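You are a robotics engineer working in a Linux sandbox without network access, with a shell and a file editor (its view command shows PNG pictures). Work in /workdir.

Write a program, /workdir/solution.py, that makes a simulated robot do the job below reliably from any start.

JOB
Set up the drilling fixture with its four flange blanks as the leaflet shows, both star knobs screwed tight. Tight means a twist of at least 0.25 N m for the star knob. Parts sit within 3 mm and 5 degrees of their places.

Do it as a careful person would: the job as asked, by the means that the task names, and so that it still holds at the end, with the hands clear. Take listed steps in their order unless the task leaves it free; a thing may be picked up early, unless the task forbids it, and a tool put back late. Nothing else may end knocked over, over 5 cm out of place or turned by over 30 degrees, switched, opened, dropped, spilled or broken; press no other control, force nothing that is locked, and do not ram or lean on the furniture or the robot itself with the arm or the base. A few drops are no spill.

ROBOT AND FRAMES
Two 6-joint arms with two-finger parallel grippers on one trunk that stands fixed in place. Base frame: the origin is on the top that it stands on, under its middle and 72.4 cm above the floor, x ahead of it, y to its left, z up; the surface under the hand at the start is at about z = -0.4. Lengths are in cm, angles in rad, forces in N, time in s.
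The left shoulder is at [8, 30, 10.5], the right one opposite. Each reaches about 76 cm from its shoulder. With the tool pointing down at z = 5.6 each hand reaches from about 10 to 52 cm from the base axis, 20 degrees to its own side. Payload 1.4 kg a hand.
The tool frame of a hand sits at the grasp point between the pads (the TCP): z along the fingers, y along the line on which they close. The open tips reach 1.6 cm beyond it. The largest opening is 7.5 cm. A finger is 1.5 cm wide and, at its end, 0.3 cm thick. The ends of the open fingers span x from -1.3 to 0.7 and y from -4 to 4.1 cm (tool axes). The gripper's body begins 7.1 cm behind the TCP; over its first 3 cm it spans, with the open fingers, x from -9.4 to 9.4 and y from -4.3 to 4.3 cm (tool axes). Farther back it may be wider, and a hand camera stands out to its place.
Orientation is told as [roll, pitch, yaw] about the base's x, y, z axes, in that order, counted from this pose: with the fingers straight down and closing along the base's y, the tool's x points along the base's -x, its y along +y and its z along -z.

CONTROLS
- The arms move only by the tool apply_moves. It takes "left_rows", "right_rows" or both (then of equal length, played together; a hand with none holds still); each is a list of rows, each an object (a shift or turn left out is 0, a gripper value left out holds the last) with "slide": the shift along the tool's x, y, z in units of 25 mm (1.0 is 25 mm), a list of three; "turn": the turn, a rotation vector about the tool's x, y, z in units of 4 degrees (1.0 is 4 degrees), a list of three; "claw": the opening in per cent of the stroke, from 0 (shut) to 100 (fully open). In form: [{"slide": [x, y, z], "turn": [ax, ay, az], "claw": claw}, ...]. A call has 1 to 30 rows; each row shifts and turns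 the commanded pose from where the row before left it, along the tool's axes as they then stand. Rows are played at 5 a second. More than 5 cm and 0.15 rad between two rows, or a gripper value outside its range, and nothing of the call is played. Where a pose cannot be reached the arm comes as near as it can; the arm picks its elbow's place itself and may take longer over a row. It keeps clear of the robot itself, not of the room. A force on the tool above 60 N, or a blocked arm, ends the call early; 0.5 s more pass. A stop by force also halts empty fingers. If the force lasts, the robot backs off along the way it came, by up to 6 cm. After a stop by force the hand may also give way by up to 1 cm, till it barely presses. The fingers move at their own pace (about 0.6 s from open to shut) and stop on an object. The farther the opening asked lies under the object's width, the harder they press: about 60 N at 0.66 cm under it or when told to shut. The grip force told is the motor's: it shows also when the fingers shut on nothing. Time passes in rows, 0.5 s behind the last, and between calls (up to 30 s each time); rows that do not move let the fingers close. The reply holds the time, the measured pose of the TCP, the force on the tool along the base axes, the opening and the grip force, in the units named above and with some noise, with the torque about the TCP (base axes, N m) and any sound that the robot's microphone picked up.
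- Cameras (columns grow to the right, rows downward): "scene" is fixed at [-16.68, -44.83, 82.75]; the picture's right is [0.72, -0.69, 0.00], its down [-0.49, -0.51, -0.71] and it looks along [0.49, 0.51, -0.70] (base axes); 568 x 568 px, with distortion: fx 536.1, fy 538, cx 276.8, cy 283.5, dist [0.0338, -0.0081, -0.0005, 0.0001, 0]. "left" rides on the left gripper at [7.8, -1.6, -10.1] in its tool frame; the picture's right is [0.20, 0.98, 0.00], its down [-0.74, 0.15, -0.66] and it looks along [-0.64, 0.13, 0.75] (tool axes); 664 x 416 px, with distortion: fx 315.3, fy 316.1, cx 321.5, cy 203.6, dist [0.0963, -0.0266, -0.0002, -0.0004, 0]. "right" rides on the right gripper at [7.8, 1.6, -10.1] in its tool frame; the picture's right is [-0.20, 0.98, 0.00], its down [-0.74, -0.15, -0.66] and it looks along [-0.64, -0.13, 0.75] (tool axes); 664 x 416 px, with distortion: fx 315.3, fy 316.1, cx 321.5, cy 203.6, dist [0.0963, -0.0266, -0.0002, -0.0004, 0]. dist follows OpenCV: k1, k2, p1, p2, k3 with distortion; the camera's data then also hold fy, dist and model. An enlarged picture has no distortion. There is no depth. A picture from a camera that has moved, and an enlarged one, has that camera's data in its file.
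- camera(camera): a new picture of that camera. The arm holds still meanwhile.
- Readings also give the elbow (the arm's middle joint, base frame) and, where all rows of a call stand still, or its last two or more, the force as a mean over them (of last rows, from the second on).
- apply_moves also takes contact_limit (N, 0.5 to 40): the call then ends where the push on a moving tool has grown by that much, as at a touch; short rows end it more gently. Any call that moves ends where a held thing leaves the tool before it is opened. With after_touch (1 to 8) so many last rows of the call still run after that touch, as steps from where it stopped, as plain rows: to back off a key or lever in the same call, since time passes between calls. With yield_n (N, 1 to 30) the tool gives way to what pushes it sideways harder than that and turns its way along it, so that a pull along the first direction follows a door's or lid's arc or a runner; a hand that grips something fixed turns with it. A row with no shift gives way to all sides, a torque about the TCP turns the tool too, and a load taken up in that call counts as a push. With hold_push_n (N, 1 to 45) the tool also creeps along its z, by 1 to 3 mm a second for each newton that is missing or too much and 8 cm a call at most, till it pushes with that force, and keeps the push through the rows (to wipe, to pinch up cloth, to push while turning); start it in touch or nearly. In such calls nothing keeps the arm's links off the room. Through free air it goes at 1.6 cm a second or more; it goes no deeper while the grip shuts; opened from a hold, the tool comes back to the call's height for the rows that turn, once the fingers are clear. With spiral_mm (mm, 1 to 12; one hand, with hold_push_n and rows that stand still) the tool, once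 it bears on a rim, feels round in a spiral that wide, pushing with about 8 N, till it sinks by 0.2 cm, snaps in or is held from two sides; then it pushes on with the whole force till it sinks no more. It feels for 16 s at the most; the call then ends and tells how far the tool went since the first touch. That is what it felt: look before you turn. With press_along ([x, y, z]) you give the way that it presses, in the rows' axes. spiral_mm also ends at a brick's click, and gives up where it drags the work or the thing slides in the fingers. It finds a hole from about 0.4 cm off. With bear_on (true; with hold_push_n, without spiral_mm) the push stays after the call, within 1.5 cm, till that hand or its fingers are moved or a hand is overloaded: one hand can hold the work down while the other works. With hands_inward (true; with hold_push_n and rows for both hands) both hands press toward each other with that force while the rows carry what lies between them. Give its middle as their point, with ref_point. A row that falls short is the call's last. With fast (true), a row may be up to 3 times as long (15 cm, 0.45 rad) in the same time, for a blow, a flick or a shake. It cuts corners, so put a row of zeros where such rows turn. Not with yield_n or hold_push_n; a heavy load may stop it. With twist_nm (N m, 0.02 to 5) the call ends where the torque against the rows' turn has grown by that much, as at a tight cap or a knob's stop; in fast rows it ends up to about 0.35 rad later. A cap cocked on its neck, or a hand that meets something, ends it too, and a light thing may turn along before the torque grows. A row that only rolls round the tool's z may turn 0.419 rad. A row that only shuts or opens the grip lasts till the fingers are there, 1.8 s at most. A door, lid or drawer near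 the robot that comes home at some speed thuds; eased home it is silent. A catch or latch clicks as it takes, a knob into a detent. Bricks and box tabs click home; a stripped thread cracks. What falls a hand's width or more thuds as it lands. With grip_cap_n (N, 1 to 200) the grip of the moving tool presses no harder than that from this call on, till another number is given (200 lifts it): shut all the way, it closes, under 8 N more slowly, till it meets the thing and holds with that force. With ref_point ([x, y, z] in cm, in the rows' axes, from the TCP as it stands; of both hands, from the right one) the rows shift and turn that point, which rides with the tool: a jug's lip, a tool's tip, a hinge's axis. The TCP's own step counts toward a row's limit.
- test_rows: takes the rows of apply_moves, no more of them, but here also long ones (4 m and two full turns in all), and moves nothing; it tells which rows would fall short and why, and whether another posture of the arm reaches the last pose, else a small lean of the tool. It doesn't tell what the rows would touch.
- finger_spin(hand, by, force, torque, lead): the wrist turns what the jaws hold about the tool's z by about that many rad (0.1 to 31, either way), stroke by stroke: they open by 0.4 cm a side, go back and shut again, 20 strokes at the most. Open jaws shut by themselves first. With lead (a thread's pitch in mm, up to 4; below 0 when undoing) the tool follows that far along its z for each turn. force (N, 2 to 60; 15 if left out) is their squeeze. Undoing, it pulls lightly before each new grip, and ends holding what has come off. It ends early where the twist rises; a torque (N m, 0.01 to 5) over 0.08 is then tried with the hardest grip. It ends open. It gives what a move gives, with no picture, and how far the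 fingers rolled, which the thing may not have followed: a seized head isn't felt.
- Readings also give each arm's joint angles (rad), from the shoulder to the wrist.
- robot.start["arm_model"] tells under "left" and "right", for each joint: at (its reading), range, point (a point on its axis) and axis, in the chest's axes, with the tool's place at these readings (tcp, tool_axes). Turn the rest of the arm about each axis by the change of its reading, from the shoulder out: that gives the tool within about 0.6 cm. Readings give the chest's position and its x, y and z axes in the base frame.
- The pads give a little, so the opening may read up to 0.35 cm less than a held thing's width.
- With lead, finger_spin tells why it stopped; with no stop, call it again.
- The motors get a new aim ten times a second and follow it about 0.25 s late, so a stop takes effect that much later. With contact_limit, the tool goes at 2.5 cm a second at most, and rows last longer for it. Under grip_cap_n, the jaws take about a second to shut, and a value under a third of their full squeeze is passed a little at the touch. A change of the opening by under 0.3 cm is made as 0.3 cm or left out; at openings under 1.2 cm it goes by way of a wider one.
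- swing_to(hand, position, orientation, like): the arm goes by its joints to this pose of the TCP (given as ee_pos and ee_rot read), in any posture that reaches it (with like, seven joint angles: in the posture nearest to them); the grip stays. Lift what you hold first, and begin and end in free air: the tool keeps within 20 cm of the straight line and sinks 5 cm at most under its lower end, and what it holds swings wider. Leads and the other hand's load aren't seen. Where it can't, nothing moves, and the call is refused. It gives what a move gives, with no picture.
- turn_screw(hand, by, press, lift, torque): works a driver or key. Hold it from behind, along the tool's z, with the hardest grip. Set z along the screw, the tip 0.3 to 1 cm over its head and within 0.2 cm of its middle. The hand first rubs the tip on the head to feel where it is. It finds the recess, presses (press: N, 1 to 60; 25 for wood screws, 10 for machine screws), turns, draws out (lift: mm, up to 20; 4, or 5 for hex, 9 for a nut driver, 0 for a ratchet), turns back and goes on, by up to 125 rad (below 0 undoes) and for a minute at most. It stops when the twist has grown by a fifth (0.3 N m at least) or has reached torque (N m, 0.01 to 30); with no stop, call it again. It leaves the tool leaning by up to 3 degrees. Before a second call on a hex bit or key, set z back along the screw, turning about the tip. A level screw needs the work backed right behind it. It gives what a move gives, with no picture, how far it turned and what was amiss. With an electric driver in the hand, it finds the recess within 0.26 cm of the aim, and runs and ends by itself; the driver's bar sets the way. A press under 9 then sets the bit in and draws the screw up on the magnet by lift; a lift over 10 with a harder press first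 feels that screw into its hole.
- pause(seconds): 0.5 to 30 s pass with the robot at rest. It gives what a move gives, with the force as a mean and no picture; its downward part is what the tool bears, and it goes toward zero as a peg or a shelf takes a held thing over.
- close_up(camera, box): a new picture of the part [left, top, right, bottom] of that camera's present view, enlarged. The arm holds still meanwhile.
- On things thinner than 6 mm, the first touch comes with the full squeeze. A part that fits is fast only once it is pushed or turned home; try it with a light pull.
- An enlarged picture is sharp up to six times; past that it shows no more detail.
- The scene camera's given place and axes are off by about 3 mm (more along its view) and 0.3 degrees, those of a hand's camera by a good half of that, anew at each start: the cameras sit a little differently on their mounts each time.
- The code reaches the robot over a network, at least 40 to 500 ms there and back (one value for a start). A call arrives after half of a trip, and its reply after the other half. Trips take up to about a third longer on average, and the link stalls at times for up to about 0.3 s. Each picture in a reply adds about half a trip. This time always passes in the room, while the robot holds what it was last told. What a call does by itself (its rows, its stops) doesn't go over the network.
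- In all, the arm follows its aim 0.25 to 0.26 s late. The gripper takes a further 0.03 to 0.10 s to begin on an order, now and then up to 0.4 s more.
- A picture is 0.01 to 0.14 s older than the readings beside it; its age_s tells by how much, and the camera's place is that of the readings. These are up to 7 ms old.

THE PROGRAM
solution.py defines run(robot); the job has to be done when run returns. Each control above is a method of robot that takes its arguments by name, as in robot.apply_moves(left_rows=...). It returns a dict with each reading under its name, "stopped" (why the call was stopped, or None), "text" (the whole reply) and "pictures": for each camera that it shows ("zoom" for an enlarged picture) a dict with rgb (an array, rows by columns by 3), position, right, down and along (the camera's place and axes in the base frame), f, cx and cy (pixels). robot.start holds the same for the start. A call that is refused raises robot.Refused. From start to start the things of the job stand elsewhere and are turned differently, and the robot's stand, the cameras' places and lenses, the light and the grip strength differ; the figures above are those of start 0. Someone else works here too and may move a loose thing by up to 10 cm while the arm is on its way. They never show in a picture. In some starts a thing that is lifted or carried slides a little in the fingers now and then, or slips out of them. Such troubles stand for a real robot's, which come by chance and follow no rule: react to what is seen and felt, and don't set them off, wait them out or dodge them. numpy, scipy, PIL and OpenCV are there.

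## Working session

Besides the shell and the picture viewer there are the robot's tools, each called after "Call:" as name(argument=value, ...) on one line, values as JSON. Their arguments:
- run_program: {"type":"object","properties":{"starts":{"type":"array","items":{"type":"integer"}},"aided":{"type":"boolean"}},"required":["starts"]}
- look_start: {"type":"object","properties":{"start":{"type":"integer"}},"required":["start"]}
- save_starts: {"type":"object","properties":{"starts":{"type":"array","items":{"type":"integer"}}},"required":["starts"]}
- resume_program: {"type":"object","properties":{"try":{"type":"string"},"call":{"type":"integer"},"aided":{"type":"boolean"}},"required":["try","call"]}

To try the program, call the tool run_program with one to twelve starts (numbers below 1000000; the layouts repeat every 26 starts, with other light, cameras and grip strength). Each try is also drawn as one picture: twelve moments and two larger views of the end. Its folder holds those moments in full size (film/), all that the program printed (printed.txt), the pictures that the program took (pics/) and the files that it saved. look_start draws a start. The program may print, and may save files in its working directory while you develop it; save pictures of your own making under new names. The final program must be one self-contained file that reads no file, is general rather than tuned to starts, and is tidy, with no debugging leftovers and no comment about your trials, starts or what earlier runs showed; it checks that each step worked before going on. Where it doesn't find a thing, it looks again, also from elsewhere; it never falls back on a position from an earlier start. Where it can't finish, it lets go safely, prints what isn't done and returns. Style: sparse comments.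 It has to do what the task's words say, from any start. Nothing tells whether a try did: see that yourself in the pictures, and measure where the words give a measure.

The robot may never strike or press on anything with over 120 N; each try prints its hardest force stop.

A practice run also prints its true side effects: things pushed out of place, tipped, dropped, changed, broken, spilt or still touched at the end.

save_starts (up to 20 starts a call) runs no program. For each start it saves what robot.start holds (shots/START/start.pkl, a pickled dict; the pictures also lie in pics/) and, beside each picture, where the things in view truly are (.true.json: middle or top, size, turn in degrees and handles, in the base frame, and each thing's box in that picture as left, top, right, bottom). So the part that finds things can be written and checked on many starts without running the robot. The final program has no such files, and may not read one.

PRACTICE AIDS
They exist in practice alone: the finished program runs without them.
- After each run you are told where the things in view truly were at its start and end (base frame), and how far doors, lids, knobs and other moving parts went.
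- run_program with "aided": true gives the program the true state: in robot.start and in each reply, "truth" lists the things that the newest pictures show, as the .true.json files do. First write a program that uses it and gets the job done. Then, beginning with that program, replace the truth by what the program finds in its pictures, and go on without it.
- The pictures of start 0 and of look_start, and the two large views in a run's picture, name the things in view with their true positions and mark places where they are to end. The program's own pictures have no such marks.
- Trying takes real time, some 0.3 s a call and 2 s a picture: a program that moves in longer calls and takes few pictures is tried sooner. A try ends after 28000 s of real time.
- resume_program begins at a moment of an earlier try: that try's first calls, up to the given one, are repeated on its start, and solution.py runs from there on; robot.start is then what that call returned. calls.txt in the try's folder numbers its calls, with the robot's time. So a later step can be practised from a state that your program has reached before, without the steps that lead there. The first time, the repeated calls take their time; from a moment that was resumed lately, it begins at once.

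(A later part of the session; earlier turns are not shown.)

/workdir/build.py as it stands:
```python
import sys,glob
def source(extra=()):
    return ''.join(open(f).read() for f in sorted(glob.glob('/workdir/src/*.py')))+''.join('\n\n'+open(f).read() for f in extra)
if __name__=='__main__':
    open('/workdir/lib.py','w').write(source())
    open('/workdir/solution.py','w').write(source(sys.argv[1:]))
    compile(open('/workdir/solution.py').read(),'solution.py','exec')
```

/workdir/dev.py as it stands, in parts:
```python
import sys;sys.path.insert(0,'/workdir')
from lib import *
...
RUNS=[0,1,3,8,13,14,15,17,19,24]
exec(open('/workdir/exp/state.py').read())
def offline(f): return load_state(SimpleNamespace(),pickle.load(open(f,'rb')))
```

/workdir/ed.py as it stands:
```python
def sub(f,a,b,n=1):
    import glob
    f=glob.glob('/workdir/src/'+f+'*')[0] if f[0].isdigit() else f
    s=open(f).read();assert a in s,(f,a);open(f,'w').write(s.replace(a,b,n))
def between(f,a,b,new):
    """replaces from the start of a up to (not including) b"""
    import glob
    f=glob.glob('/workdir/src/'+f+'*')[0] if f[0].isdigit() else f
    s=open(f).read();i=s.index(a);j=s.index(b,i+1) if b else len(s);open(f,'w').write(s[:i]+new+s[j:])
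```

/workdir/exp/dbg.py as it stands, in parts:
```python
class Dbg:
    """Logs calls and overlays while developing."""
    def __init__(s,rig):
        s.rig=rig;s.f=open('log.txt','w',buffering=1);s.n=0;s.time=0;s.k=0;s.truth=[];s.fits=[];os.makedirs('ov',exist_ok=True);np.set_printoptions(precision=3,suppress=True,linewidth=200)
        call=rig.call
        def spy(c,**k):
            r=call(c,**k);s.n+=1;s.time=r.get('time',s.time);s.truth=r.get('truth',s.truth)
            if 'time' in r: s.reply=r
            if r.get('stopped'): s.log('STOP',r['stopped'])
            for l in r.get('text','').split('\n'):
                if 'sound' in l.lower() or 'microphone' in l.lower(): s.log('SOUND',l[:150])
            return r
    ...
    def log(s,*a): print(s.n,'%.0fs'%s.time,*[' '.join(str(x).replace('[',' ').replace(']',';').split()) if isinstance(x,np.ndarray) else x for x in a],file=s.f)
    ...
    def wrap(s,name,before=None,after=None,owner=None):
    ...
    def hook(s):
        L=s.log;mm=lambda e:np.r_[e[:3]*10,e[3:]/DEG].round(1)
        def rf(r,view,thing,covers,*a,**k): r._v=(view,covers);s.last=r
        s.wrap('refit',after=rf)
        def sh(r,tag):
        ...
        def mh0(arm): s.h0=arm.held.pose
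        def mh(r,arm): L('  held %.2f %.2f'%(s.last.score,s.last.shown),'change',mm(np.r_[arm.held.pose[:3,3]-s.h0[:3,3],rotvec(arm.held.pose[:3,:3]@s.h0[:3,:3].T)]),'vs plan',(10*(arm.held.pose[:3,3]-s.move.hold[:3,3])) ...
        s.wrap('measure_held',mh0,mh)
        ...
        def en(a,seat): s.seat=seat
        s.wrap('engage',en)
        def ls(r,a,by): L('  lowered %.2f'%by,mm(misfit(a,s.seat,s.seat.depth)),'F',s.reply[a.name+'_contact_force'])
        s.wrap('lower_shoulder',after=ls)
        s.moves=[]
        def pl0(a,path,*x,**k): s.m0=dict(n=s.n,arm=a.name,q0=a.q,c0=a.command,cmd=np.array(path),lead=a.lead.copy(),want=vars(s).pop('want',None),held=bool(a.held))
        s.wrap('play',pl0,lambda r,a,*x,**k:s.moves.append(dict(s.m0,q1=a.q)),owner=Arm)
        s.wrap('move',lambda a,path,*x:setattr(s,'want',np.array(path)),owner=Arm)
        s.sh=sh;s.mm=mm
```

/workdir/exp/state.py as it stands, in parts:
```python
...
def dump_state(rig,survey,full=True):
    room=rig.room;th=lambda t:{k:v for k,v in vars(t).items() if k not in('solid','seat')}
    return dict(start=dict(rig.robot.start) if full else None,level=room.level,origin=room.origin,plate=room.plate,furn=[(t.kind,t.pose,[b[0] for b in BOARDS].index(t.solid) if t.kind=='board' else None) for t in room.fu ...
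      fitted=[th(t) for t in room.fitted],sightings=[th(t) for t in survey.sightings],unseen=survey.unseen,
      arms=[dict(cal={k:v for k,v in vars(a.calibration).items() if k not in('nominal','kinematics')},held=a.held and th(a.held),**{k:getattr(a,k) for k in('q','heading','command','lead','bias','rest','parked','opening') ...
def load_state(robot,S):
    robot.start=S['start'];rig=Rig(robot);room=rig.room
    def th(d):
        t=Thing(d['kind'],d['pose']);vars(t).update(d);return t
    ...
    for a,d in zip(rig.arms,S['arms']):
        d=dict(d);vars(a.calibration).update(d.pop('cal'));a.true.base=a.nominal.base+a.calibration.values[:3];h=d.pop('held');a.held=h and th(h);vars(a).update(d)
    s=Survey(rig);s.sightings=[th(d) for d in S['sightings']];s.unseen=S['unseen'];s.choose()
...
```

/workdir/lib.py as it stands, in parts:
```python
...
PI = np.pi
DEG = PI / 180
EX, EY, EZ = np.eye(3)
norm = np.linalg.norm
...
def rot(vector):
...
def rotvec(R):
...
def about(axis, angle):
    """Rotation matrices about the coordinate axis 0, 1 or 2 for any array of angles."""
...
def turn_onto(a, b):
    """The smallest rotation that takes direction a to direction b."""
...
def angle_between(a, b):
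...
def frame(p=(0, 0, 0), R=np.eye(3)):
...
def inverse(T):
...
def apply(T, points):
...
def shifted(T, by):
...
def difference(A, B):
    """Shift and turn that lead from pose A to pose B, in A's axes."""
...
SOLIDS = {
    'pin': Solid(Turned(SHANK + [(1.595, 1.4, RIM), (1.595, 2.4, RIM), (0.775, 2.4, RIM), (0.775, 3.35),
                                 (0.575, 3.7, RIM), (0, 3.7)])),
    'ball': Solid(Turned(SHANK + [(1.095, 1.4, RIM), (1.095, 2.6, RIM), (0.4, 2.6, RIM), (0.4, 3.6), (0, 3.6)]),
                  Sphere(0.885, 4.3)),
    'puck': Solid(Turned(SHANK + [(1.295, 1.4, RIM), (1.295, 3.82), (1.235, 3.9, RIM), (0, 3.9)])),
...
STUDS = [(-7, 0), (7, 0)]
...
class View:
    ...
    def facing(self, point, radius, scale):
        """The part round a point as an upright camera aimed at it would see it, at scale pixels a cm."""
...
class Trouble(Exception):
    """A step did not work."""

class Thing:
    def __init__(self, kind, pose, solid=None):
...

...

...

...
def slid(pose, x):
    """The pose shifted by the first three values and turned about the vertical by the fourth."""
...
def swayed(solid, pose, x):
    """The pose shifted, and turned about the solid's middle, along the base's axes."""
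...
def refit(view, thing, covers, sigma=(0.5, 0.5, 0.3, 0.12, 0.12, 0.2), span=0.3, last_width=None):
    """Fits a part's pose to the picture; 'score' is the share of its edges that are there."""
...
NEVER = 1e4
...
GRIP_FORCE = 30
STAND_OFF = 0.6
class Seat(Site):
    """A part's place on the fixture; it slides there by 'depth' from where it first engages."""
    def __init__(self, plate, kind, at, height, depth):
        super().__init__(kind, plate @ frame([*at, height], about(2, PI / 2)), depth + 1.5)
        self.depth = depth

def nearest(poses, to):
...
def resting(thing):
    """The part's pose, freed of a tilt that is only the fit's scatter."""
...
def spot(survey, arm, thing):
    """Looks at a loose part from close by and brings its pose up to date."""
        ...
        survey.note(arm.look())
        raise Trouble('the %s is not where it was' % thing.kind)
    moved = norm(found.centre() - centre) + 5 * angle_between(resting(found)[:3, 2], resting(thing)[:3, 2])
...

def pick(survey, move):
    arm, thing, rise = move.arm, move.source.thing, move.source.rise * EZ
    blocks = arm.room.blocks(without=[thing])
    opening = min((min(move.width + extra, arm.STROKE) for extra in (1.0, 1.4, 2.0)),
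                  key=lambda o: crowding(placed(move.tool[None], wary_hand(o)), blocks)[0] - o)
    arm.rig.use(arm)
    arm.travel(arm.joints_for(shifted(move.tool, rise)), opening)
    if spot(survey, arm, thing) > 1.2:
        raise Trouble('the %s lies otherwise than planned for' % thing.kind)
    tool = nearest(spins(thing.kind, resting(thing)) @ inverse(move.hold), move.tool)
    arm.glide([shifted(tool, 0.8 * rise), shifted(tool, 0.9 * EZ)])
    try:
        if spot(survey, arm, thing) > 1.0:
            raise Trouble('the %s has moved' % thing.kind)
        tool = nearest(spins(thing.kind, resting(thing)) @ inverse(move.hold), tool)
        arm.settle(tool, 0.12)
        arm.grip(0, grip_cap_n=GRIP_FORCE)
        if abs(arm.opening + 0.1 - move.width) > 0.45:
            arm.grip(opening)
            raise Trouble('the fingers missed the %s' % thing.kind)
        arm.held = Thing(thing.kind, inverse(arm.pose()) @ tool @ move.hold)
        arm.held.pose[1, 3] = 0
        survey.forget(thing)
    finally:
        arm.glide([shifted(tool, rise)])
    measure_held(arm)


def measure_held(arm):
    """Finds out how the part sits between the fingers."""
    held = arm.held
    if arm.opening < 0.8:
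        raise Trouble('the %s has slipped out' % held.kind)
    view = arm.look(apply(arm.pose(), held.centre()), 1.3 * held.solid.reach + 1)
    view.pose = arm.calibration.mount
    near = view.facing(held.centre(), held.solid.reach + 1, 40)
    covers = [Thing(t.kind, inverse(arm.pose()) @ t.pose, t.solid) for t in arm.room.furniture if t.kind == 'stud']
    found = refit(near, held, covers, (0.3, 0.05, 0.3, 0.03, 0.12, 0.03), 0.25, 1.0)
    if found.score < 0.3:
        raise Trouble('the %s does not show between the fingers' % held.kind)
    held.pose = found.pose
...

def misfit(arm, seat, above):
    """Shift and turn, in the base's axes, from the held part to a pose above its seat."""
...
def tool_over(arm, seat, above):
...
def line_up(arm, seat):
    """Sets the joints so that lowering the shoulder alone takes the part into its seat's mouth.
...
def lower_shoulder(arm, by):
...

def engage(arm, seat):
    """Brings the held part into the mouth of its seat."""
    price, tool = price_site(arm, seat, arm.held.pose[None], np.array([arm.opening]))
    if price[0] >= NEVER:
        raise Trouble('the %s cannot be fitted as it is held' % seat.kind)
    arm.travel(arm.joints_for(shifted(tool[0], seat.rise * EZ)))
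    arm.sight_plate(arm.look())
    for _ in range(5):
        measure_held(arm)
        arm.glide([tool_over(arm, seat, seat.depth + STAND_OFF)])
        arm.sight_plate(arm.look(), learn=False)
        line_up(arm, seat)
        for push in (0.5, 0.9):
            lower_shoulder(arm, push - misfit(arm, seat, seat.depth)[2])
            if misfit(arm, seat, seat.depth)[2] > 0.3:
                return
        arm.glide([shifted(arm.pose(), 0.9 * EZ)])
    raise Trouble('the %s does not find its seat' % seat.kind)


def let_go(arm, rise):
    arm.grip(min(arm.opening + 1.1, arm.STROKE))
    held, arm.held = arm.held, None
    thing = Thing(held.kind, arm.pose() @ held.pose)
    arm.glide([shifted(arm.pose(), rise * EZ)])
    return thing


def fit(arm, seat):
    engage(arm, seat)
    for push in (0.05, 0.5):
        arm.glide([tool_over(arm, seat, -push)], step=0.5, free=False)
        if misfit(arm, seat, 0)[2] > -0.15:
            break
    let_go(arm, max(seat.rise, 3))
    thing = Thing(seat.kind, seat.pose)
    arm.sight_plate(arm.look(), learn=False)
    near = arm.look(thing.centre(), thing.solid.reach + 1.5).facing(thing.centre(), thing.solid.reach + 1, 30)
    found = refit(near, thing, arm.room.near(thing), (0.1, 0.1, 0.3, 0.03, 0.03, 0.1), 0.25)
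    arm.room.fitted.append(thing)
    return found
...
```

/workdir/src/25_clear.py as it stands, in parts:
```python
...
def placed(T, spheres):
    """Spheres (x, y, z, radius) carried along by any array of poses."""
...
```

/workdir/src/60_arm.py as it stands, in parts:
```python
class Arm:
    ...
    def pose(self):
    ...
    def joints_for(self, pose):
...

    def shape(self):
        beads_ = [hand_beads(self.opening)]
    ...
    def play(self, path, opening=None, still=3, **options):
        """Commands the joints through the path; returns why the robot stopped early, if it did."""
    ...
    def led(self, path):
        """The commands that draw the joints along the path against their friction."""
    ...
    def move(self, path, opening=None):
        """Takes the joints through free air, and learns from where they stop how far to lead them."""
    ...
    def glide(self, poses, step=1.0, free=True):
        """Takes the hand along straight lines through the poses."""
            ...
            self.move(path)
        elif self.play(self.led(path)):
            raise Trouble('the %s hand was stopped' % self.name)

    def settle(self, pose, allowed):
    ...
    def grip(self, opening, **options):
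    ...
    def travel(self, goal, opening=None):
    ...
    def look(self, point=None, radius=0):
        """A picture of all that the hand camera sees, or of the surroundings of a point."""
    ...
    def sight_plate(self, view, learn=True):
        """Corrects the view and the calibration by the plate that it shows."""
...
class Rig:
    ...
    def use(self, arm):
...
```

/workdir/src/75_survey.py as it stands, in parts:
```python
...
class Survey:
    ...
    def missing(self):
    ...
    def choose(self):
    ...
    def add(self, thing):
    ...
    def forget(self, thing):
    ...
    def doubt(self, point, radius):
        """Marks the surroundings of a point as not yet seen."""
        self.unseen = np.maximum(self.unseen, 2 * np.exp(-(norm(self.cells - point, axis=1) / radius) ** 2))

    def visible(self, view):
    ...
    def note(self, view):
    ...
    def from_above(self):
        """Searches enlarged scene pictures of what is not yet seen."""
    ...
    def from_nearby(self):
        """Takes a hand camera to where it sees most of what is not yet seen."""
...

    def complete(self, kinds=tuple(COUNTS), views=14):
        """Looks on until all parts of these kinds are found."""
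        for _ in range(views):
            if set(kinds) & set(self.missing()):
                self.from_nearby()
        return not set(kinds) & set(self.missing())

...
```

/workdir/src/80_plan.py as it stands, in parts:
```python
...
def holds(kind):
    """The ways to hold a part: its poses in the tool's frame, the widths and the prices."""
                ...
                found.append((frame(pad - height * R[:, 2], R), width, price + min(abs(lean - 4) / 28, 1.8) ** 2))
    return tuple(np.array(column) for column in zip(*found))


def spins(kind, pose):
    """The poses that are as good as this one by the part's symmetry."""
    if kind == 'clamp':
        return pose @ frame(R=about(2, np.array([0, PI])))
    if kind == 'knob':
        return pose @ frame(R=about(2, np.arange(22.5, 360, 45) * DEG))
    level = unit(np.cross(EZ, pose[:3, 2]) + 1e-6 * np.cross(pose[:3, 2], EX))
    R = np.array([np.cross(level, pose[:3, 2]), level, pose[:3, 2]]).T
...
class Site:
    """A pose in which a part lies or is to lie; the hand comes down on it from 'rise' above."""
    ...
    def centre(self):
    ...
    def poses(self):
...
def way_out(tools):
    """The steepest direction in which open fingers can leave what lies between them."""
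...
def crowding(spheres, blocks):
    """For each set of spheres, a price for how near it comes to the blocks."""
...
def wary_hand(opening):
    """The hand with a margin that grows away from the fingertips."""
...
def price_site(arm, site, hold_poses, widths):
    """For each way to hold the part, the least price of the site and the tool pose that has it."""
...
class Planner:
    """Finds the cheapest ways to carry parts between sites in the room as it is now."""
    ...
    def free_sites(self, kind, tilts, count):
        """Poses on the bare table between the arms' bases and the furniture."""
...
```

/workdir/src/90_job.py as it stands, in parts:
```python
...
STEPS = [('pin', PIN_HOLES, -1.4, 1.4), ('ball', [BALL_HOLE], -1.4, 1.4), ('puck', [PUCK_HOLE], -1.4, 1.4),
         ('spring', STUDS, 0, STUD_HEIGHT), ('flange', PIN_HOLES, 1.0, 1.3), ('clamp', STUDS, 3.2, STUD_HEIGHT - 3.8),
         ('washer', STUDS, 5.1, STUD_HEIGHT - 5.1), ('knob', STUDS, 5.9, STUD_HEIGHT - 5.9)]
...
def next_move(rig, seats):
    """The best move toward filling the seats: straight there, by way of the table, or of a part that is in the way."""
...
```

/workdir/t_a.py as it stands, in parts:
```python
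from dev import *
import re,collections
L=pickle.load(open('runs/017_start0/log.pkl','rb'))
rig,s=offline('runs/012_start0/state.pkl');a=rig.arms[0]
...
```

```bash
cd /workdir && cat > /tmp/p.py <<'E'
import sys;sys.path.insert(0,'/workdir')
from ed import *
sub('85','''about(2, PI / 2)), depth + 1.5)
        self.depth = depth''','''about(2, PI / 2)))
        self.depth, self.rise = depth, depth + 1.5''')
between('85',"def pick(","def misfit(",'''def pick(survey, move):
    arm, thing, out = move.arm, move.source.thing, way_out(move.tool)
    rise, blocks = move.source.rise * out, arm.room.blocks(without=[thing])
    opening = min((min(move.width + extra, arm.STROKE) for extra in (1.0, 1.4, 2.0)),
                  key=lambda o: crowding(placed(move.tool[None], wary_hand(o)), blocks)[0] - o)
    arm.rig.use(arm)
    arm.travel(arm.joints_for(shifted(move.tool, rise)), opening)
    if spot(survey, arm, thing) > 1.2:
        raise Moved('the %s lies otherwise than planned for' % thing.kind)
    tool = nearest(spins(thing.kind, resting(thing)) @ inverse(move.hold), move.tool)
    arm.glide([shifted(tool, 0.8 * rise), shifted(tool, 0.9 * out)])
    try:
        if spot(survey, arm, thing) > 1.0:
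            raise Trouble('the %s has moved' % thing.kind)
        tool = nearest(spins(thing.kind, resting(thing)) @ inverse(move.hold), tool)
        arm.settle(tool, 0.12)
        arm.grip(0, grip_cap_n=GRIP_FORCE)
        if abs(arm.opening + 0.1 - move.width) > 0.45:
            arm.grip(opening)
            raise Trouble('the fingers missed the %s' % thing.kind)
        arm.held = Thing(thing.kind, inverse(arm.pose()) @ tool @ move.hold)
        arm.held.pose[1, 3], arm.held.width, arm.held.score = 0, move.width, 0.5
        survey.forget(thing)
    finally:
        arm.glide([shifted(tool, rise)], free=False)
    measure_held(arm)


def measure_held(arm):
    """Finds out how the part sits between the fingers; returns how far it has slid."""
    held = arm.held
    if arm.opening < 0.4 * held.width:
        raise Trouble('the %s has slipped out' % held.kind)
    view = arm.look(apply(arm.pose(), held.centre()), 1.3 * held.solid.reach + 1.3)
    view.pose = arm.calibration.mount
    near = view.facing(held.centre(), held.solid.reach + 1.3, 40)
    covers = [Thing(t.kind, inverse(arm.pose()) @ t.pose, t.solid) for t in arm.room.furniture if t.kind == 'stud']
    best = None
    for x, z, turn in itertools.product((0, -0.4, 0.4), (0, 0.4, -0.4, 0.8), (0, -0.25, 0.25)):
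        start = frame([x, 0, 1.2 + z], about(1, turn)) @ shifted(held.pose, -1.2 * EZ)
        found = refit(near, Thing(held.kind, start), covers, (0.3, 0.05, 0.3, 0.03, 0.12, 0.03), 0.25, 1.0)
        if best is None or found.score > best.score + 0.03:
            best = found
        if (x, z, turn) == (0, 0, 0) and best.score > max(0.8 * held.score, 0.4):
            break
    if best.score < 0.3:
        raise Trouble('the %s does not show between the fingers' % held.kind)
    slid_ = norm(best.centre() - held.centre()) + 4 * angle_between(best.pose[:3, 2], held.pose[:3, 2])
    held.pose, held.score = best.pose, best.score
    return slid_


def bring(arm, site):
    """Carries the held part to above a site; returns the tool's pose for setting it down there."""
    for _ in range(3):
        (price,), (tool,) = price_site(arm, site, arm.held.pose[None], np.array([arm.opening]))
        if price >= NEVER:
            raise Trouble('the %s cannot be set down as it is held' % site.kind)
        arm.travel(arm.joints_for(shifted(tool, site.rise * EZ)))
        if measure_held(arm) < 0.4:
            break
    return nearest(site.poses() @ inverse(arm.held.pose), tool)


def let_go(arm, rise):
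    thing = Thing(arm.held.kind, arm.pose() @ arm.held.pose)
    arm.grip(min(arm.opening + 1.2, arm.STROKE))
    arm.held = None
    arm.glide([shifted(arm.pose(), rise * way_out(arm.pose()))], free=False)
    return thing


def put_down(survey, arm, site):
    tool = bring(arm, site)
    arm.glide([shifted(tool, 0.7 * EZ)], free=False)
    arm.glide([shifted(tool, -0.2 * EZ)], step=0.2, free=False)
    thing = let_go(arm, site.rise)
    thing.quality, thing.eye = survey.SETTLED / 2, arm.pose()[:3, 3]
    survey.add(thing)
    spot(survey, arm, thing)


''')
between('85',"def engage(",None,'''def engage(arm, seat):
    """Brings the held part into the mouth of its seat."""
    bring(arm, seat)
    if not arm.sight_plate(arm.look()):
        raise Trouble('the plate does not show')
    for attempt in range(7):
        arm.glide([tool_over(arm, seat, seat.depth + STAND_OFF)])
        arm.sight_plate(arm.look(), learn=False)
        measure_held(arm)
        arm.held.pose = shifted(arm.held.pose, 0.13 * (attempt > 1) * arm.held.pose[:3, :3] @ about(2, 2.5 * attempt)[0])
        line_up(arm, seat)
        for push in (0.5, 0.9):
            lower_shoulder(arm, push - misfit(arm, seat, seat.depth)[2])
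            if misfit(arm, seat, seat.depth)[2] > 0.3:
                return
        arm.glide([shifted(arm.pose(), 0.9 * EZ)], free=False)
    raise Trouble('the %s does not find its seat' % seat.kind)


def push_home(arm, seat):
    for push, rocking in ((0.1, 0), (0.6, 0), (0.8, 0.03), (1.5, 0.06)):
        goal = tool_over(arm, seat, -push)
        if rocking:
            goal = tool_over(arm, seat, -misfit(arm, seat, 0)[2] - push)
            ways = [rocking * about(2, a)[0] for a in np.arange(0, 4 * PI, 1.0)]
            arm.glide([frame(goal[:3, 3] + 4 * way, rot(way) @ goal[:3, :3]) for way in ways], free=False)
        arm.glide([tool_over(arm, seat, -push)], step=0.5, free=False)
        arm.sight_plate(arm.look(), learn=False)
        measure_held(arm)
        if misfit(arm, seat, 0)[2] > -0.15:
            return
    raise Trouble('the %s does not go home' % seat.kind)


def inspect(arm, seat):
    """What the hand camera shows of a part in its seat."""
    thing = Thing(seat.kind, seat.pose)
    arm.sight_plate(arm.look(), learn=False)
    near = arm.look(thing.centre(), thing.solid.reach + 1.5).facing(thing.centre(), thing.solid.reach + 1, 30)
    return refit(near, thing, arm.room.near(thing), (0.1, 0.1, 0.3, 0.03, 0.03, 0.1), 0.25)


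def fit(arm, seat):
    engage(arm, seat)
    push_home(arm, seat)
    let_go(arm, max(seat.rise, 3))
    found = inspect(arm, seat)
    arm.room.fitted.append(Thing(seat.kind, seat.pose))
    return found
''')
sub('50','''class Thing:''','''class Moved(Trouble):
    """A part is not where the plan had it."""


class Thing:''')
sub('85',"raise Trouble('the %s is not where it was'","raise Moved('the %s is not where it was'")
sub('exp/dbg.py',"""                if 'sound' in l.lower() or 'microphone' in l.lower(): s.log('SOUND',l[:150])""","""                if c!='close_up' and l and not re.match('time|(left|right)_(ee|con|mean|torq|open|grasp|joint|elb)|chest|stopped',l): s.log('TEXT',l[:200])""")
sub('exp/dbg.py',"class Dbg:","import re\nclass Dbg:")
sub('exp/dbg.py',"s.last=r\n","s.all=getattr(s,'all',[])[-40:]+[r]\n")
sub('exp/dbg.py',"        def mh(r,arm): L(","        def mh(r,arm): s.last=[f for f in s.all if f.pose is arm.held.pose][0];L(")
sub('exp/dbg.py',"        s.sh=sh;s.mm=mm","""        s.sh=sh;s.mm=mm
        s.wrap('push_home',after=lambda r,a,seat:L('  SEATED',seat.kind,mm(misfit(a,seat,0)),'F',s.reply[a.name+'_contact_force']))
        def ins(r,a,seat): L('  DONE %.2f %.2f'%(r.score,r.shown),mm(difference(seat.pose,r.pose)));sh(r,'done')
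        s.wrap('inspect',after=ins)
        s.wrap('travel',after=lambda r,a,*x:L('  travel',a.name,'lag',(1000*(a.command-a.q)).round()),owner=Arm)""")
sub('exp/state.py',"'parked','opening')","'parked','opening','tracked','failures')")
sub('exp/state.py',"d=dict(d);vars","d=dict(dict(tracked=True),**d);vars")
E
python /tmp/p.py && cat > exp/e7.py <<'E'
def run(robot):
    cv2.setNumThreads(1);t0=time.time();n=os.getcwd().split('start')[-1].split('_')[0]
    S=pickle.load(open('/workdir/runs/012_start%s/state.pkl'%n,'rb'));rig,survey=load_state(robot,S);D=Dbg(rig);D.hook();room=rig.room
    try:
        for kind,ats,z,d in STEPS[:7]:
            seats=[Seat(room.plate,kind,at,z,d) for at in ats]
            for _ in range(len(seats)+4):
                if not seats: break
                pickle.dump(dump_state(rig,survey,False),open('s%d.pkl'%D.n,'wb'))
                survey.complete([kind]);c=time.process_time();m=next_move(rig,seats);D.log('planned in %.1f'%(time.process_time()-c))
                try: pick(survey,m)
                except Trouble as e:
                    D.log('TROUBLE',e);print(e);m.arm.failures.append(m.tool)
                    if m.arm.held: raise
                    continue
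                if m.target in seats: fit(m.arm,m.target);seats.remove(m.target)
                else:
                    try: put_down(survey,m.arm,m.target)
                    except Moved as e: D.log('TROUBLE',e)
    except Exception: print(traceback.format_exc()[-300:])
    pickle.dump(dump_state(rig,survey),open('state.pkl','wb'))
    pickle.dump(D.fits,open('fits.pkl','wb'));pickle.dump(D.moves,open('moves.pkl','wb'));print('real',round(time.time()-t0))
E
python build.py exp/state.py exp/dbg.py exp/e7.py && cat > t_plan.py <<'E'
from dev import *
# dry run of the planner over the whole job
for f in sys.argv[1:]:
    rig,s=offline(f);room=rig.room;out=[];t0=time.process_time()
    for kind,ats,z,d in STEPS:
        seats=[globals().get('Thread' if kind=='knob' else '',Seat)(room.plate,kind,at,z,d) for at in ats]
        for _ in range(len(seats)+5):
            if not seats: break
            try: m=next_move(rig,seats)
            except Trouble as e: out.append('FAIL '+kind);break
            t=m.source.thing;m.arm.parked=False;m.arm.other.parked=True
            tl=lambda p:angle_between(p[:3,2],EZ)/DEG
            out.append('%s%s:%s%.0f'%(t.kind[:2],'T%.0f'%tl(t.pose) if tl(t.pose)>17 else '',m.arm.name[0],m.price))
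            if m.target in seats: seats.remove(m.target);s.forget(t);room.fitted.append(Thing(kind,m.target.pose));s.choose()
            else: t.pose=m.target.pose;out[-1]+='>T%.0f'%tl(t.pose)
    print(f.split('/')[1],' '.join(out),'cpu %.0f'%(time.process_time()-t0))
E
python t_plan.py runs/012_start*/state.pkl
```

```text
012_start0 pi:l2 pi:l2 pi:l2 pi:l7 ba:l2 pu:r1 sp:l0 sp:l0 fl:l0 fl:l0 fl:l0 fl:r0 cl:r3 cl:l12 wa:l3 wa:l3 kn:l0 kn:l1 cpu 16
012_start15 pi:r2 pi:r2 pi:l3 piT52:l16>T51 piT51:r3 ba:r2 pu:r0 sp:r1 sp:l1 fl:r0 fl:r0 fl:r0 fl:r1 cl:r1 FAIL clamp wa:r3 wa:r11 kn:r0 kn:l1 cpu 23
012_start24 pi:l2 pi:l2 pi:l2 pi:l2 ba:l2 pu:l0 sp:l0 sp:l0 fl:l0 fl:l1 fl:r1 fl:r4 cl:l0 cl:l2 wa:l4 wa:l4 kn:l0 kn:l0 cpu 21
012_start3 pi:r2 pi:r2 pi:r4 piT127:l18>T51 piT51:r3 ba:r2 puT91:r21>T90 puT90:r8 sp:r0 sp:r0 fl:r0 fl:r0 fl:r0 fl:l2 cl:r2 cl:r2 wa:r3 wa:l39 kn:l1 kn:r0 cpu 45
```

Call:
resume_program(try="012_start0", call=41)

```text
start 0: the program ran to its end; ended at 143 s after 34 calls; force stops 0; side effects: none; picture: runs/018_start0/film.png
truly, at the start (base frame, cm): locating pin middle [50.4, 10.5, 1.4], turned 160.0 degrees; flange blank middle [11.5, -0.6, 0.7], turned 161.0 degrees; locating pin middle [30.3, 31.0, 1.4], turned -128.0 degrees; flange blank middle [28.1, -28.5, 0.7], turned 54.0 degrees; locating pin middle [36.5, 26.2, 1.4], turned -31.0 degrees; flange blank middle [14.0, 18.2, 0.7], turned 75.0 degrees; locating pin middle [14.1, 35.1, 1.4], turned 143.0 degrees; flange blank middle [25.5, -12.8, 0.7], turned -48.0 degrees; tooling ball middle [44.4, 55.7, 2.2], turned 151.0 degrees; brass setting puck middle [46.8, -4.1, 1.5], turned -139.0 degrees; lift spring middle [43.8, 25.1, 1.1], turned -43.0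 degrees; bridge clamp middle [45.1, -29.0, 0.5], turned 86.0 degrees; thick washer middle [57.3, 35.8, 0.0], turned -159.0 degrees; lift spring middle [27.1, 38.0, 1.1], turned 179.0 degrees; bridge clamp middle [7.8, -10.9, 0.5], turned 112.0 degrees; thick washer middle [19.0, 24.2, 0.0], turned 125.0 degrees
truly, at the end (base frame, cm): locating pin middle [50.5, 10.5, 1.4], turned 164.0 degrees; flange blank middle [11.5, -0.6, 0.7], turned 161.0 degrees; locating pin middle [37.5, 2.6, 2.2], turned -112.0 degrees; flange blank middle [28.1, -28.5, 0.7], turned 54.0 degrees; locating pin middle [36.5, 26.2, 1.4], turned -31.0 degrees; flange blank middle [14.0, 18.2, 0.7], turned 75.0 degrees; flange blank middle [25.5, -12.8, 0.7], turned -48.0 degrees; tooling ball middle [44.4, 55.7, 2.2], turned 151.0 degrees; brass setting puck middle [46.8, -4.1, 1.5], turned -139.0 degrees; lift spring middle [43.8, 25.1, 1.1], turned -43.0 degrees; bridge clamp middle [45.1, -29.0, 0.5], turned 86.0 degrees; thick washer middle [57.3, 35.8, 0.0], turned -159.0 degrees; lift spring middle [27.1, 38.0, 1.1], turned 179.0 degrees; bridge clamp middle [7.8, -10.9, 0.5], turned 112.0 degrees; thick washer middle [19.0, 24.2, 0.0], turned 125.0 degrees; star knob middle [25.2, 21.5, 0.8], turned 25.0 degrees
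the left hand was stopped

    r=f(*a,**k)
  File "solution.py", line 1779, in pick
    arm.glide([shifted(tool, rise)], free=False)
    ~~~~~~~~~^^^^^^^^^^^^^^^^^^^^^^^^^^^^^^^^^^^
  File "solution.py", line 924, in glide
    raise Trouble('the %s hand was stopped' % self.name)
<run_path>.Trouble: the left hand was stopped

real 51
```

```bash
cd /workdir && cat > t_a.py <<'E'
from dev import *
rig,s=offline('runs/012_start15/state.pkl');room=rig.room
print(room.plate[:3,3],room.plate[:2,0])
for t in room.loose:
    if t.kind=='clamp':
        S=Site('clamp',resting(t),t);print(t.pose[:3].round(2))
        for a in rig.arms: print(a.name,np.minimum(price_site(a,S,*holds('clamp')[:2])[0],999).round())
for at in STUDS:
    S=Seat(room.plate,'clamp',at,3.2,3.17);print(S.centre())
    for a in rig.arms: print(a.name,np.minimum(price_site(a,S,*holds('clamp')[:2])[0],999).round())
E
python t_a.py; grep -v "plate 0" runs/018_start0/log.txt | grep -v "spot\|held\|travel\|planned" | cut -c1-130 | head -120
```

```text
[ 35.93  -18.238   1.192] [-0.06  -0.998]
[[ -0.28   0.96  -0.01  60.78]
 [ -0.96  -0.28   0.01 -50.41]
 [  0.01   0.01   1.    -1.4 ]]
left [999. 999. 999. 999. 999. 999. 999. 999. 999. 999. 999. 999. 999. 999. 999. 999. 999. 999. 999. 999. 999. 999.]
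right [999. 999. 999. 999. 999. 999. 999. 999. 999. 999. 999. 999. 999. 999. 999. 999. 999. 999. 999. 999. 999. 999.]
[[  0.58  -0.82  -0.03  48.12]
 [  0.82   0.57   0.08 -36.56]
 [ -0.05  -0.07   1.    -1.34]]
left [999. 999. 999. 999. 999. 999. 999. 999. 999. 999. 999. 999. 999. 999. 999. 999. 999. 999. 999. 999. 999. 999.]
right [999. 999.  11.   2.   2.   2.   2.   1.   1.   1.   1.   1.   4.   1.   1.   1.   1.   1.   0.   0.   0.   0.]
[ 36.348 -11.25    5.642]
left [999. 999. 999. 999. 999. 999. 999. 999. 999. 999.   1.   0.   0. 999. 999. 999. 999. 999. 999. 999. 999.   3.]
right [999. 999. 999. 999. 999. 999.   2.   0.   0.   0.   0.   0.   0. 999. 999. 999. 999.   3.   0.   0.   0.   0.]
[ 35.511 -25.225   5.642]
left [999. 999. 999. 999. 999. 999. 999. 999. 999. 999. 999. 999. 999. 999. 999. 999. 999. 999. 999. 999. 999. 999.]
right [999. 999. 999. 999. 999. 999.   1.   0.   0.   0.   0.   0.   0. 999. 999. 999. 999.   1.   0.   0.   0.   0.]
0 0s PICK pin left 29.6 31.2 1.3; lean 7 w 3.1 price 2.0 -> 7. 4.5 0.5;
1 100s TEXT left joints allow a turn about the tool's z of: [2.094, -2.269]
3 103s TEXT left joints allow a turn about the tool's z of: [2.094, -2.269]
5 106s TEXT left joints allow a turn about the tool's z of: [2.094, -2.269]
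5 106s   settle 0.2 0.5 0.2 -0. -0. -0.1;
6 107s TEXT left joints allow a turn about the tool's z of: [2.094, -2.269]
7 109s TEXT left joints allow a turn about the tool's z of: [2.094, -2.269]
9 113s TEXT left joints allow a turn about the tool's z of: [3.142, -1.047]
12 115s TEXT left joints allow a turn about the tool's z of: [2.967, -1.047]
15 117s TEXT left joints allow a turn about the tool's z of: [3.142, -1.047]
17 119s TEXT left joints allow a turn about the tool's z of: [3.142, -1.047]
17 119s   lowered 1.15 0.3 -0.6 4.8 -0.8 -0.6 0. ; F [-1.9, 1.8, -0.7]
18 121s TEXT left joints allow a turn about the tool's z of: [3.142, -1.047]
20 121s   SEATED pin 0.3 -0.4 -0.5 -0.3 -0.4 -0. ; F [4.1, -3.4, 3.3]
21 123s TEXT left joints allow a turn about the tool's z of: [3.142, -1.047]
22 125s TEXT left joints allow a turn about the tool's z of: [3.142, -1.047]
24 125s   DONE 0.79 1.00 0. 0.4 -0.3 -0.3 0. 0. ;
24 125s PICK pin left 49.7 10.7 1.2; lean 15 w 3.1 price 2.2 -> -7. 4.5 0.5;
25 130s TEXT left joints allow a turn about the tool's z of: [2.269, -1.92]
27 132s TEXT left joints allow a turn about the tool's z of: [2.269, -1.92]
29 134s TEXT left joints allow a turn about the tool's z of: [2.269, -1.92]
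30 136s TEXT left joints allow a turn about the tool's z of: [2.269, -1.92]
31 137s TEXT left joints allow a turn about the tool's z of: [2.269, -1.92]
32 139s TEXT left joints allow a turn about the tool's z of: [2.269, -1.92]
32 139s   settle -0.1 1.3 -0.3 -0.2 -0. -0.1;
33 140s TEXT left joints allow a turn about the tool's z of: [2.269, -1.92]
34 143s TEXT left joints allow a turn about the tool's z of: [2.269, -1.92]
34 143s TROUBLE the left hand was stopped
```

```bash
cd /workdir && sed -i "s/|chest|stopped'/|chest|stopped|.* joints allow'/" exp/dbg.py && grep -v TEXT runs/018_start0/log.txt | tail -8 | cut -c1-250; python - <<'E'
import sys;sys.path.insert(0,'/workdir')
from dev import *
M=pickle.load(open('runs/018_start0/moves.pkl','rb'))
for m in M[-3:]: print(m['n'],'q0',m['q0'],'cmd',m['cmd'][-1],len(m['cmd']),'q1',m['q1'])
S=pickle.load(open('runs/018_start0/state.pkl','rb'));print(S['arms'][0]['opening'])
E
ls runs/018_start0/film runs/018_start0/pics | tail -22 | tr '\n' ' '
```

```text
24 125s planned in 1.4
24 125s PICK pin left 49.7 10.7 1.2; lean 15 w 3.1 price 2.2 -> -7. 4.5 0.5;
25 130s   travel left lag -1. 22. 8. -9. -13. -8.;
26 130s   spot pin 0.83 1.00 moved 0.06 0.16 -0.25; tilt 1 low -0.18
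28 132s   spot pin 0.71 1.00 moved 0. -0.03 0.06; tilt 0 low -0.11
32 139s   settle -0.1 1.3 -0.3 -0.2 -0. -0.1;
34 143s STOP stopped in row 5 (left hand): the held thing left the tool; the commanded pose is now the measured one
34 143s TROUBLE the left hand was stopped
31 q0 [-0.416  0.839  1.011  1.049  0.045  0.116] cmd [-0.416  0.862  1.013  1.065  0.045  0.118] 1 q1 [-0.414  0.841  1.012  1.052  0.047  0.115]
32 q0 [-0.414  0.841  1.012  1.052  0.047  0.115] cmd [-0.414  0.843  1.013  1.05   0.047  0.117] 1 q1 [-0.414  0.84   1.012  1.052  0.047  0.117]
33 q0 [-0.414  0.84   1.012  1.052  0.047  0.117] cmd [-0.417  0.879  0.785  1.258  0.035  0.116] 5 q1 [-0.414  0.857  0.813  1.232  0.047  0.115]
0.0
067_zoom.json 067_zoom.png 068_zoom.json 068_zoom.png 070_zoom.json 070_zoom.png 071_zoom.json 071_zoom.png 073_zoom.json 073_zoom.png 077_zoom.json 077_zoom.png 078_zoom.json 078_zoom.png 081_zoom.json 081_zoom.png 082_zoom.json 082_zoom.png 085_zoom.json 085_zoom.png 087_zoom.json 087_zoom.png 
```

```bash
cd /workdir && cat > /tmp/p.py <<'E'
import sys;sys.path.insert(0,'/workdir')
from ed import *
sub('80','''    return tuple(np.array(column) for column in zip(*found))
''','''    if kind == 'clamp':
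        found += [(swayed(SOLIDS[kind], shifted(pose, 1.3 * abs(cant) * pose[:3, 2]), np.r_[0, 0, 0, cant * pose[:3, 0]]),
                   2.75, price + 60 * abs(cant)) for pose, _, price in found[:13] for cant in (-0.38, -0.26, -0.13, 0.13, 0.26, 0.38)]
    return tuple(np.array(column) for column in zip(*found))
''')
sub('85',"arm.held.score = 0, move.width, 0.5","arm.held.score = move.hold[1, 3], move.width, 0.6")
between('85',"    best = None\n    for x, z","    if best.score < 0.3",'''    square = swayed(held.solid, held.pose, np.r_[0, 0, 0, rotvec(turn_onto(held.pose[:3, 2], held.pose[:3, 2] * [1, 0, 1]))])
    likely = [held.pose] + [square] * (abs(held.pose[1, 2]) > 0.08).item()
    others = [frame([x, 0, 1.2 + z], about(1, turn)) @ shifted(square, -1.2 * EZ)
              for x, z, turn in itertools.product((0, -0.4, 0.4), (0, 0.4, -0.4, 0.8), (0, -0.25, 0.25))]
    fits = []
    for starts in (likely, others):
        fits += [refit(near, Thing(held.kind, pose), covers, (0.3, 0.05, 0.3, 0.03, 0.12, 0.03), 0.25, 1.0) for pose in starts]
        best = max(fits, key=lambda found: found.score + 0.03 * (found is fits[0]))
        if best.score > max(0.75 * held.score, 0.38):
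            break
''')
sub('85','''    engage(arm, seat)
    push_home(arm, seat)
''','''    tool = bring(arm, seat)
    try:
        engage(arm, seat)
        push_home(arm, seat)
    except Trouble:
        arm.failures.append(tool)
        arm.glide([tool_over(arm, seat, seat.rise)], free=False)
        raise
''')
sub('85','''    bring(arm, seat)
    if not arm.sight''','''    if not arm.sight''')
sub('85','''    if arm.opening < 0.4 * held.width:
''','''    if not arm.holds_on():
''')
sub('60','''    def shape(self):''','''    def holds_on(self):
        return self.held is not None and self.opening > 0.4 * self.held.width

    def shape(self):''')
sub('75','''        self.unseen = np.maximum(self.unseen, 2 * np.exp(-(norm(self.cells - point, axis=1) / radius) ** 2))
''','''        self.unseen = np.maximum(self.unseen, 2 / (1 + (norm((self.cells - point)[:, :2], axis=1) / radius) ** 3))
''')
between('75',"        for _ in range(views):","        return not set",'''        for count in range(views):
            if set(kinds) & set(self.missing()):
                if count == views // 2:
                    self.unseen = np.maximum(self.unseen, self.likely)
                    for arm in self.rig.arms:
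                        self.rig.use(arm)
                if count in (0, views // 2):
                    self.from_above()
                else:
                    self.from_nearby()
''')
sub('75',"views=14","views=20")
open('/workdir/src/90_job.py','a').write('''

def lay_aside(survey, arm):
    sites = Planner(arm.rig).free_sites(arm.held.kind, LAYING_TILTS[arm.held.kind], 40)
    put_down(survey, arm, min(sites, key=lambda site: price_site(
        arm, site, arm.held.pose[None], np.array([arm.opening]))[0][0] - 3 * site.pose[2, 2]))


def recover(survey, arm):
    """After a mishap: looks for a part that the hand has lost, or lays down one that it still has."""
    if arm.holds_on():
        lay_aside(survey, arm)
    elif arm.held:
        arm.held, pose = None, arm.pose()
        survey.doubt(pose[:3, 3], 11)
        arm.glide([shifted(pose, max(arm.room.level + 7.5 - pose[2, 3], 0.5) * EZ)], free=False)
        arm.travel(arm.q, arm.STROKE)
        survey.note(arm.look())


def fill(survey, seats):
    """Fits parts to the seats of one step, and strikes those off that are done."""
    rig = survey.rig
    for _ in range(3 * len(seats) + 8):
        try:
            for arm in rig.arms:
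                recover(survey, arm)
            if not seats:
                return
            survey.complete([seats[0].kind])
            move = next_move(rig, seats)
            pick(survey, move)
            if move.target in seats:
                fit(move.arm, move.target)
                seats.remove(move.target)
            else:
                put_down(survey, move.arm, move.target)
        except Trouble as trouble:
            print('Trying again:', trouble)
''')
sub('85','''    arm.rig.use(arm)
    arm.travel(arm.joints_for(shifted(move.tool, rise)), opening)
''','''    arm.failures.append(move.tool)
    arm.rig.use(arm)
    arm.travel(arm.joints_for(shifted(move.tool, rise)), opening)
''')
sub('85','''        survey.forget(thing)
    finally:''','''        survey.forget(thing)
        arm.failures.pop()
    finally:''')
between('50',"class Moved","class Thing","")
sub('85',"Moved(","Trouble(",9)
sub('60',"""        elif self.play(self.led(path)):
            raise Trouble('the %s hand was stopped' % self.name)""","""        elif stopped := self.play(self.led(path)):
            raise Trouble('the %s hand was held up (%s)' % (self.name, stopped))""")
E
python /tmp/p.py && cat > exp/e7.py <<'E'
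def run(robot):
    cv2.setNumThreads(1);t0=time.time();n=os.getcwd().split('start')[-1].split('_')[0]
    S=pickle.load(open('/workdir/runs/012_start%s/state.pkl'%n,'rb'));rig,survey=load_state(robot,S);D=Dbg(rig);D.hook();room=rig.room
    D.wrap('next_move',lambda *a:pickle.dump(dump_state(rig,survey,False),open('s%d.pkl'%D.n,'wb')))
    try:
        for kind,ats,z,d in STEPS[:7]:
            seats=[Seat(room.plate,kind,at,z,d) for at in ats];fill(survey,seats)
            if seats: break
    except Exception: print(traceback.format_exc()[-300:])
    pickle.dump(dump_state(rig,survey),open('state.pkl','wb'))
    pickle.dump(D.fits,open('fits.pkl','wb'));pickle.dump(D.moves,open('moves.pkl','wb'));print('real',round(time.time()-t0))
E
python build.py exp/state.py exp/dbg.py exp/e7.py && python t_plan.py runs/012_start15/state.pkl; python --version
```

```text
012_start15 pi:r2 pi:r2 pi:l3 piT52:l16>T51 piT51:r3 ba:r2 pu:r0 sp:r1 sp:l1 fl:r0 fl:r0 fl:r0 fl:r1 cl:r1 FAIL clamp wa:r3 wa:r11 kn:r0 kn:l1 cpu 22
Python 3.13.15
```

Call:
resume_program(try="012_start0", call=41)

```text
start 0: the program ran to its end; ended at 645 s after 168 calls; force stops 0; side effects: none; picture: runs/019_start0/film.png
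truly, at the start (base frame, cm): locating pin middle [50.4, 10.5, 1.4], turned 160.0 degrees; flange blank middle [11.5, -0.6, 0.7], turned 161.0 degrees; locating pin middle [30.3, 31.0, 1.4], turned -128.0 degrees; flange blank middle [28.1, -28.5, 0.7], turned 54.0 degrees; locating pin middle [36.5, 26.2, 1.4], turned -31.0 degrees; flange blank middle [14.0, 18.2, 0.7], turned 75.0 degrees; locating pin middle [14.1, 35.1, 1.4], turned 143.0 degrees; flange blank middle [25.5, -12.8, 0.7], turned -48.0 degrees; tooling ball middle [44.4, 55.7, 2.2], turned 151.0 degrees; brass setting puck middle [46.8, -4.1, 1.5], turned -139.0 degrees; lift spring middle [43.8, 25.1, 1.1], turned -43.0 degrees; bridge clamp middle [45.1, -29.0, 0.5], turned 86.0 degrees; thick washer middle [57.3, 35.8, 0.0], turned -159.0 degrees; lift spring middle [27.1, 38.0, 1.1], turned 179.0 degrees; bridge clamp middle [7.8, -10.9, 0.5], turned 112.0 degrees; thick washer middle [19.0, 24.2, 0.0], turned 125.0 degrees
truly, at the end (base frame, cm): locating pin middle [31.7, 18.2, 2.2], turned 159.0 degrees; flange blank middle [11.5, -0.6, 0.7], turned 161.0 degrees; locating pin middle [37.5, 2.5, 2.2], turned -112.0 degrees; flange blank middle [28.1, -28.5, 0.7], turned 54.0 degrees; locating pin middle [42.6, 18.7, 3.4], turned 108.0 degrees; flange blank middle [14.0, 18.2, 0.7], turned 75.0 degrees; locating pin middle [14.1, 35.1, 1.4], turned 143.0 degrees; flange blank middle [25.5, -12.8, 0.7], turned -48.0 degrees; tooling ball middle [44.4, 55.7, 2.2], turned 151.0 degrees; brass setting puck middle [46.8, -4.1, 1.5], turned -139.0 degrees; lift spring middle [43.8, 25.1, 1.1], turned -43.0 degrees; bridge clamp middle [45.1, -29.0, 0.5], turned 86.0 degrees; thick washer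 middle [57.3, 35.8, 0.0], turned -159.0 degrees; lift spring middle [27.1, 38.0, 1.1], turned 179.0 degrees; bridge clamp middle [7.8, -10.9, 0.5], turned 112.0 degrees; thick washer middle [19.0, 24.2, 0.0], turned 125.0 degrees
Trying again: the left arm fell short (stopped in row 10 (left hand): the held thing left the tool; the commanded pose is now the measured one)
Trying again: the left arm fell short (None)
Trying again: the left arm fell short (None)
Trying again: the left hand does not get there
Trying again: the left arm fell short (None)
Trying again: the left arm fell short (None)
Trying again: the left hand does not get there
Trying again: the left arm fell short (None)
Trying again: the left hand does not get there
Trying again: the left arm fell short (None)
Trying again: the left hand does not get there
Trying again: the left hand does not get there
Trying again: the left arm fell short (None)
Trying again: the left arm fell short (None)
Trying again: the left arm fell short (None)
Trying again: the left arm fell short (None)
Trying again: the left hand does not get there
Trying again: the left arm fell short (None)
real 712
```

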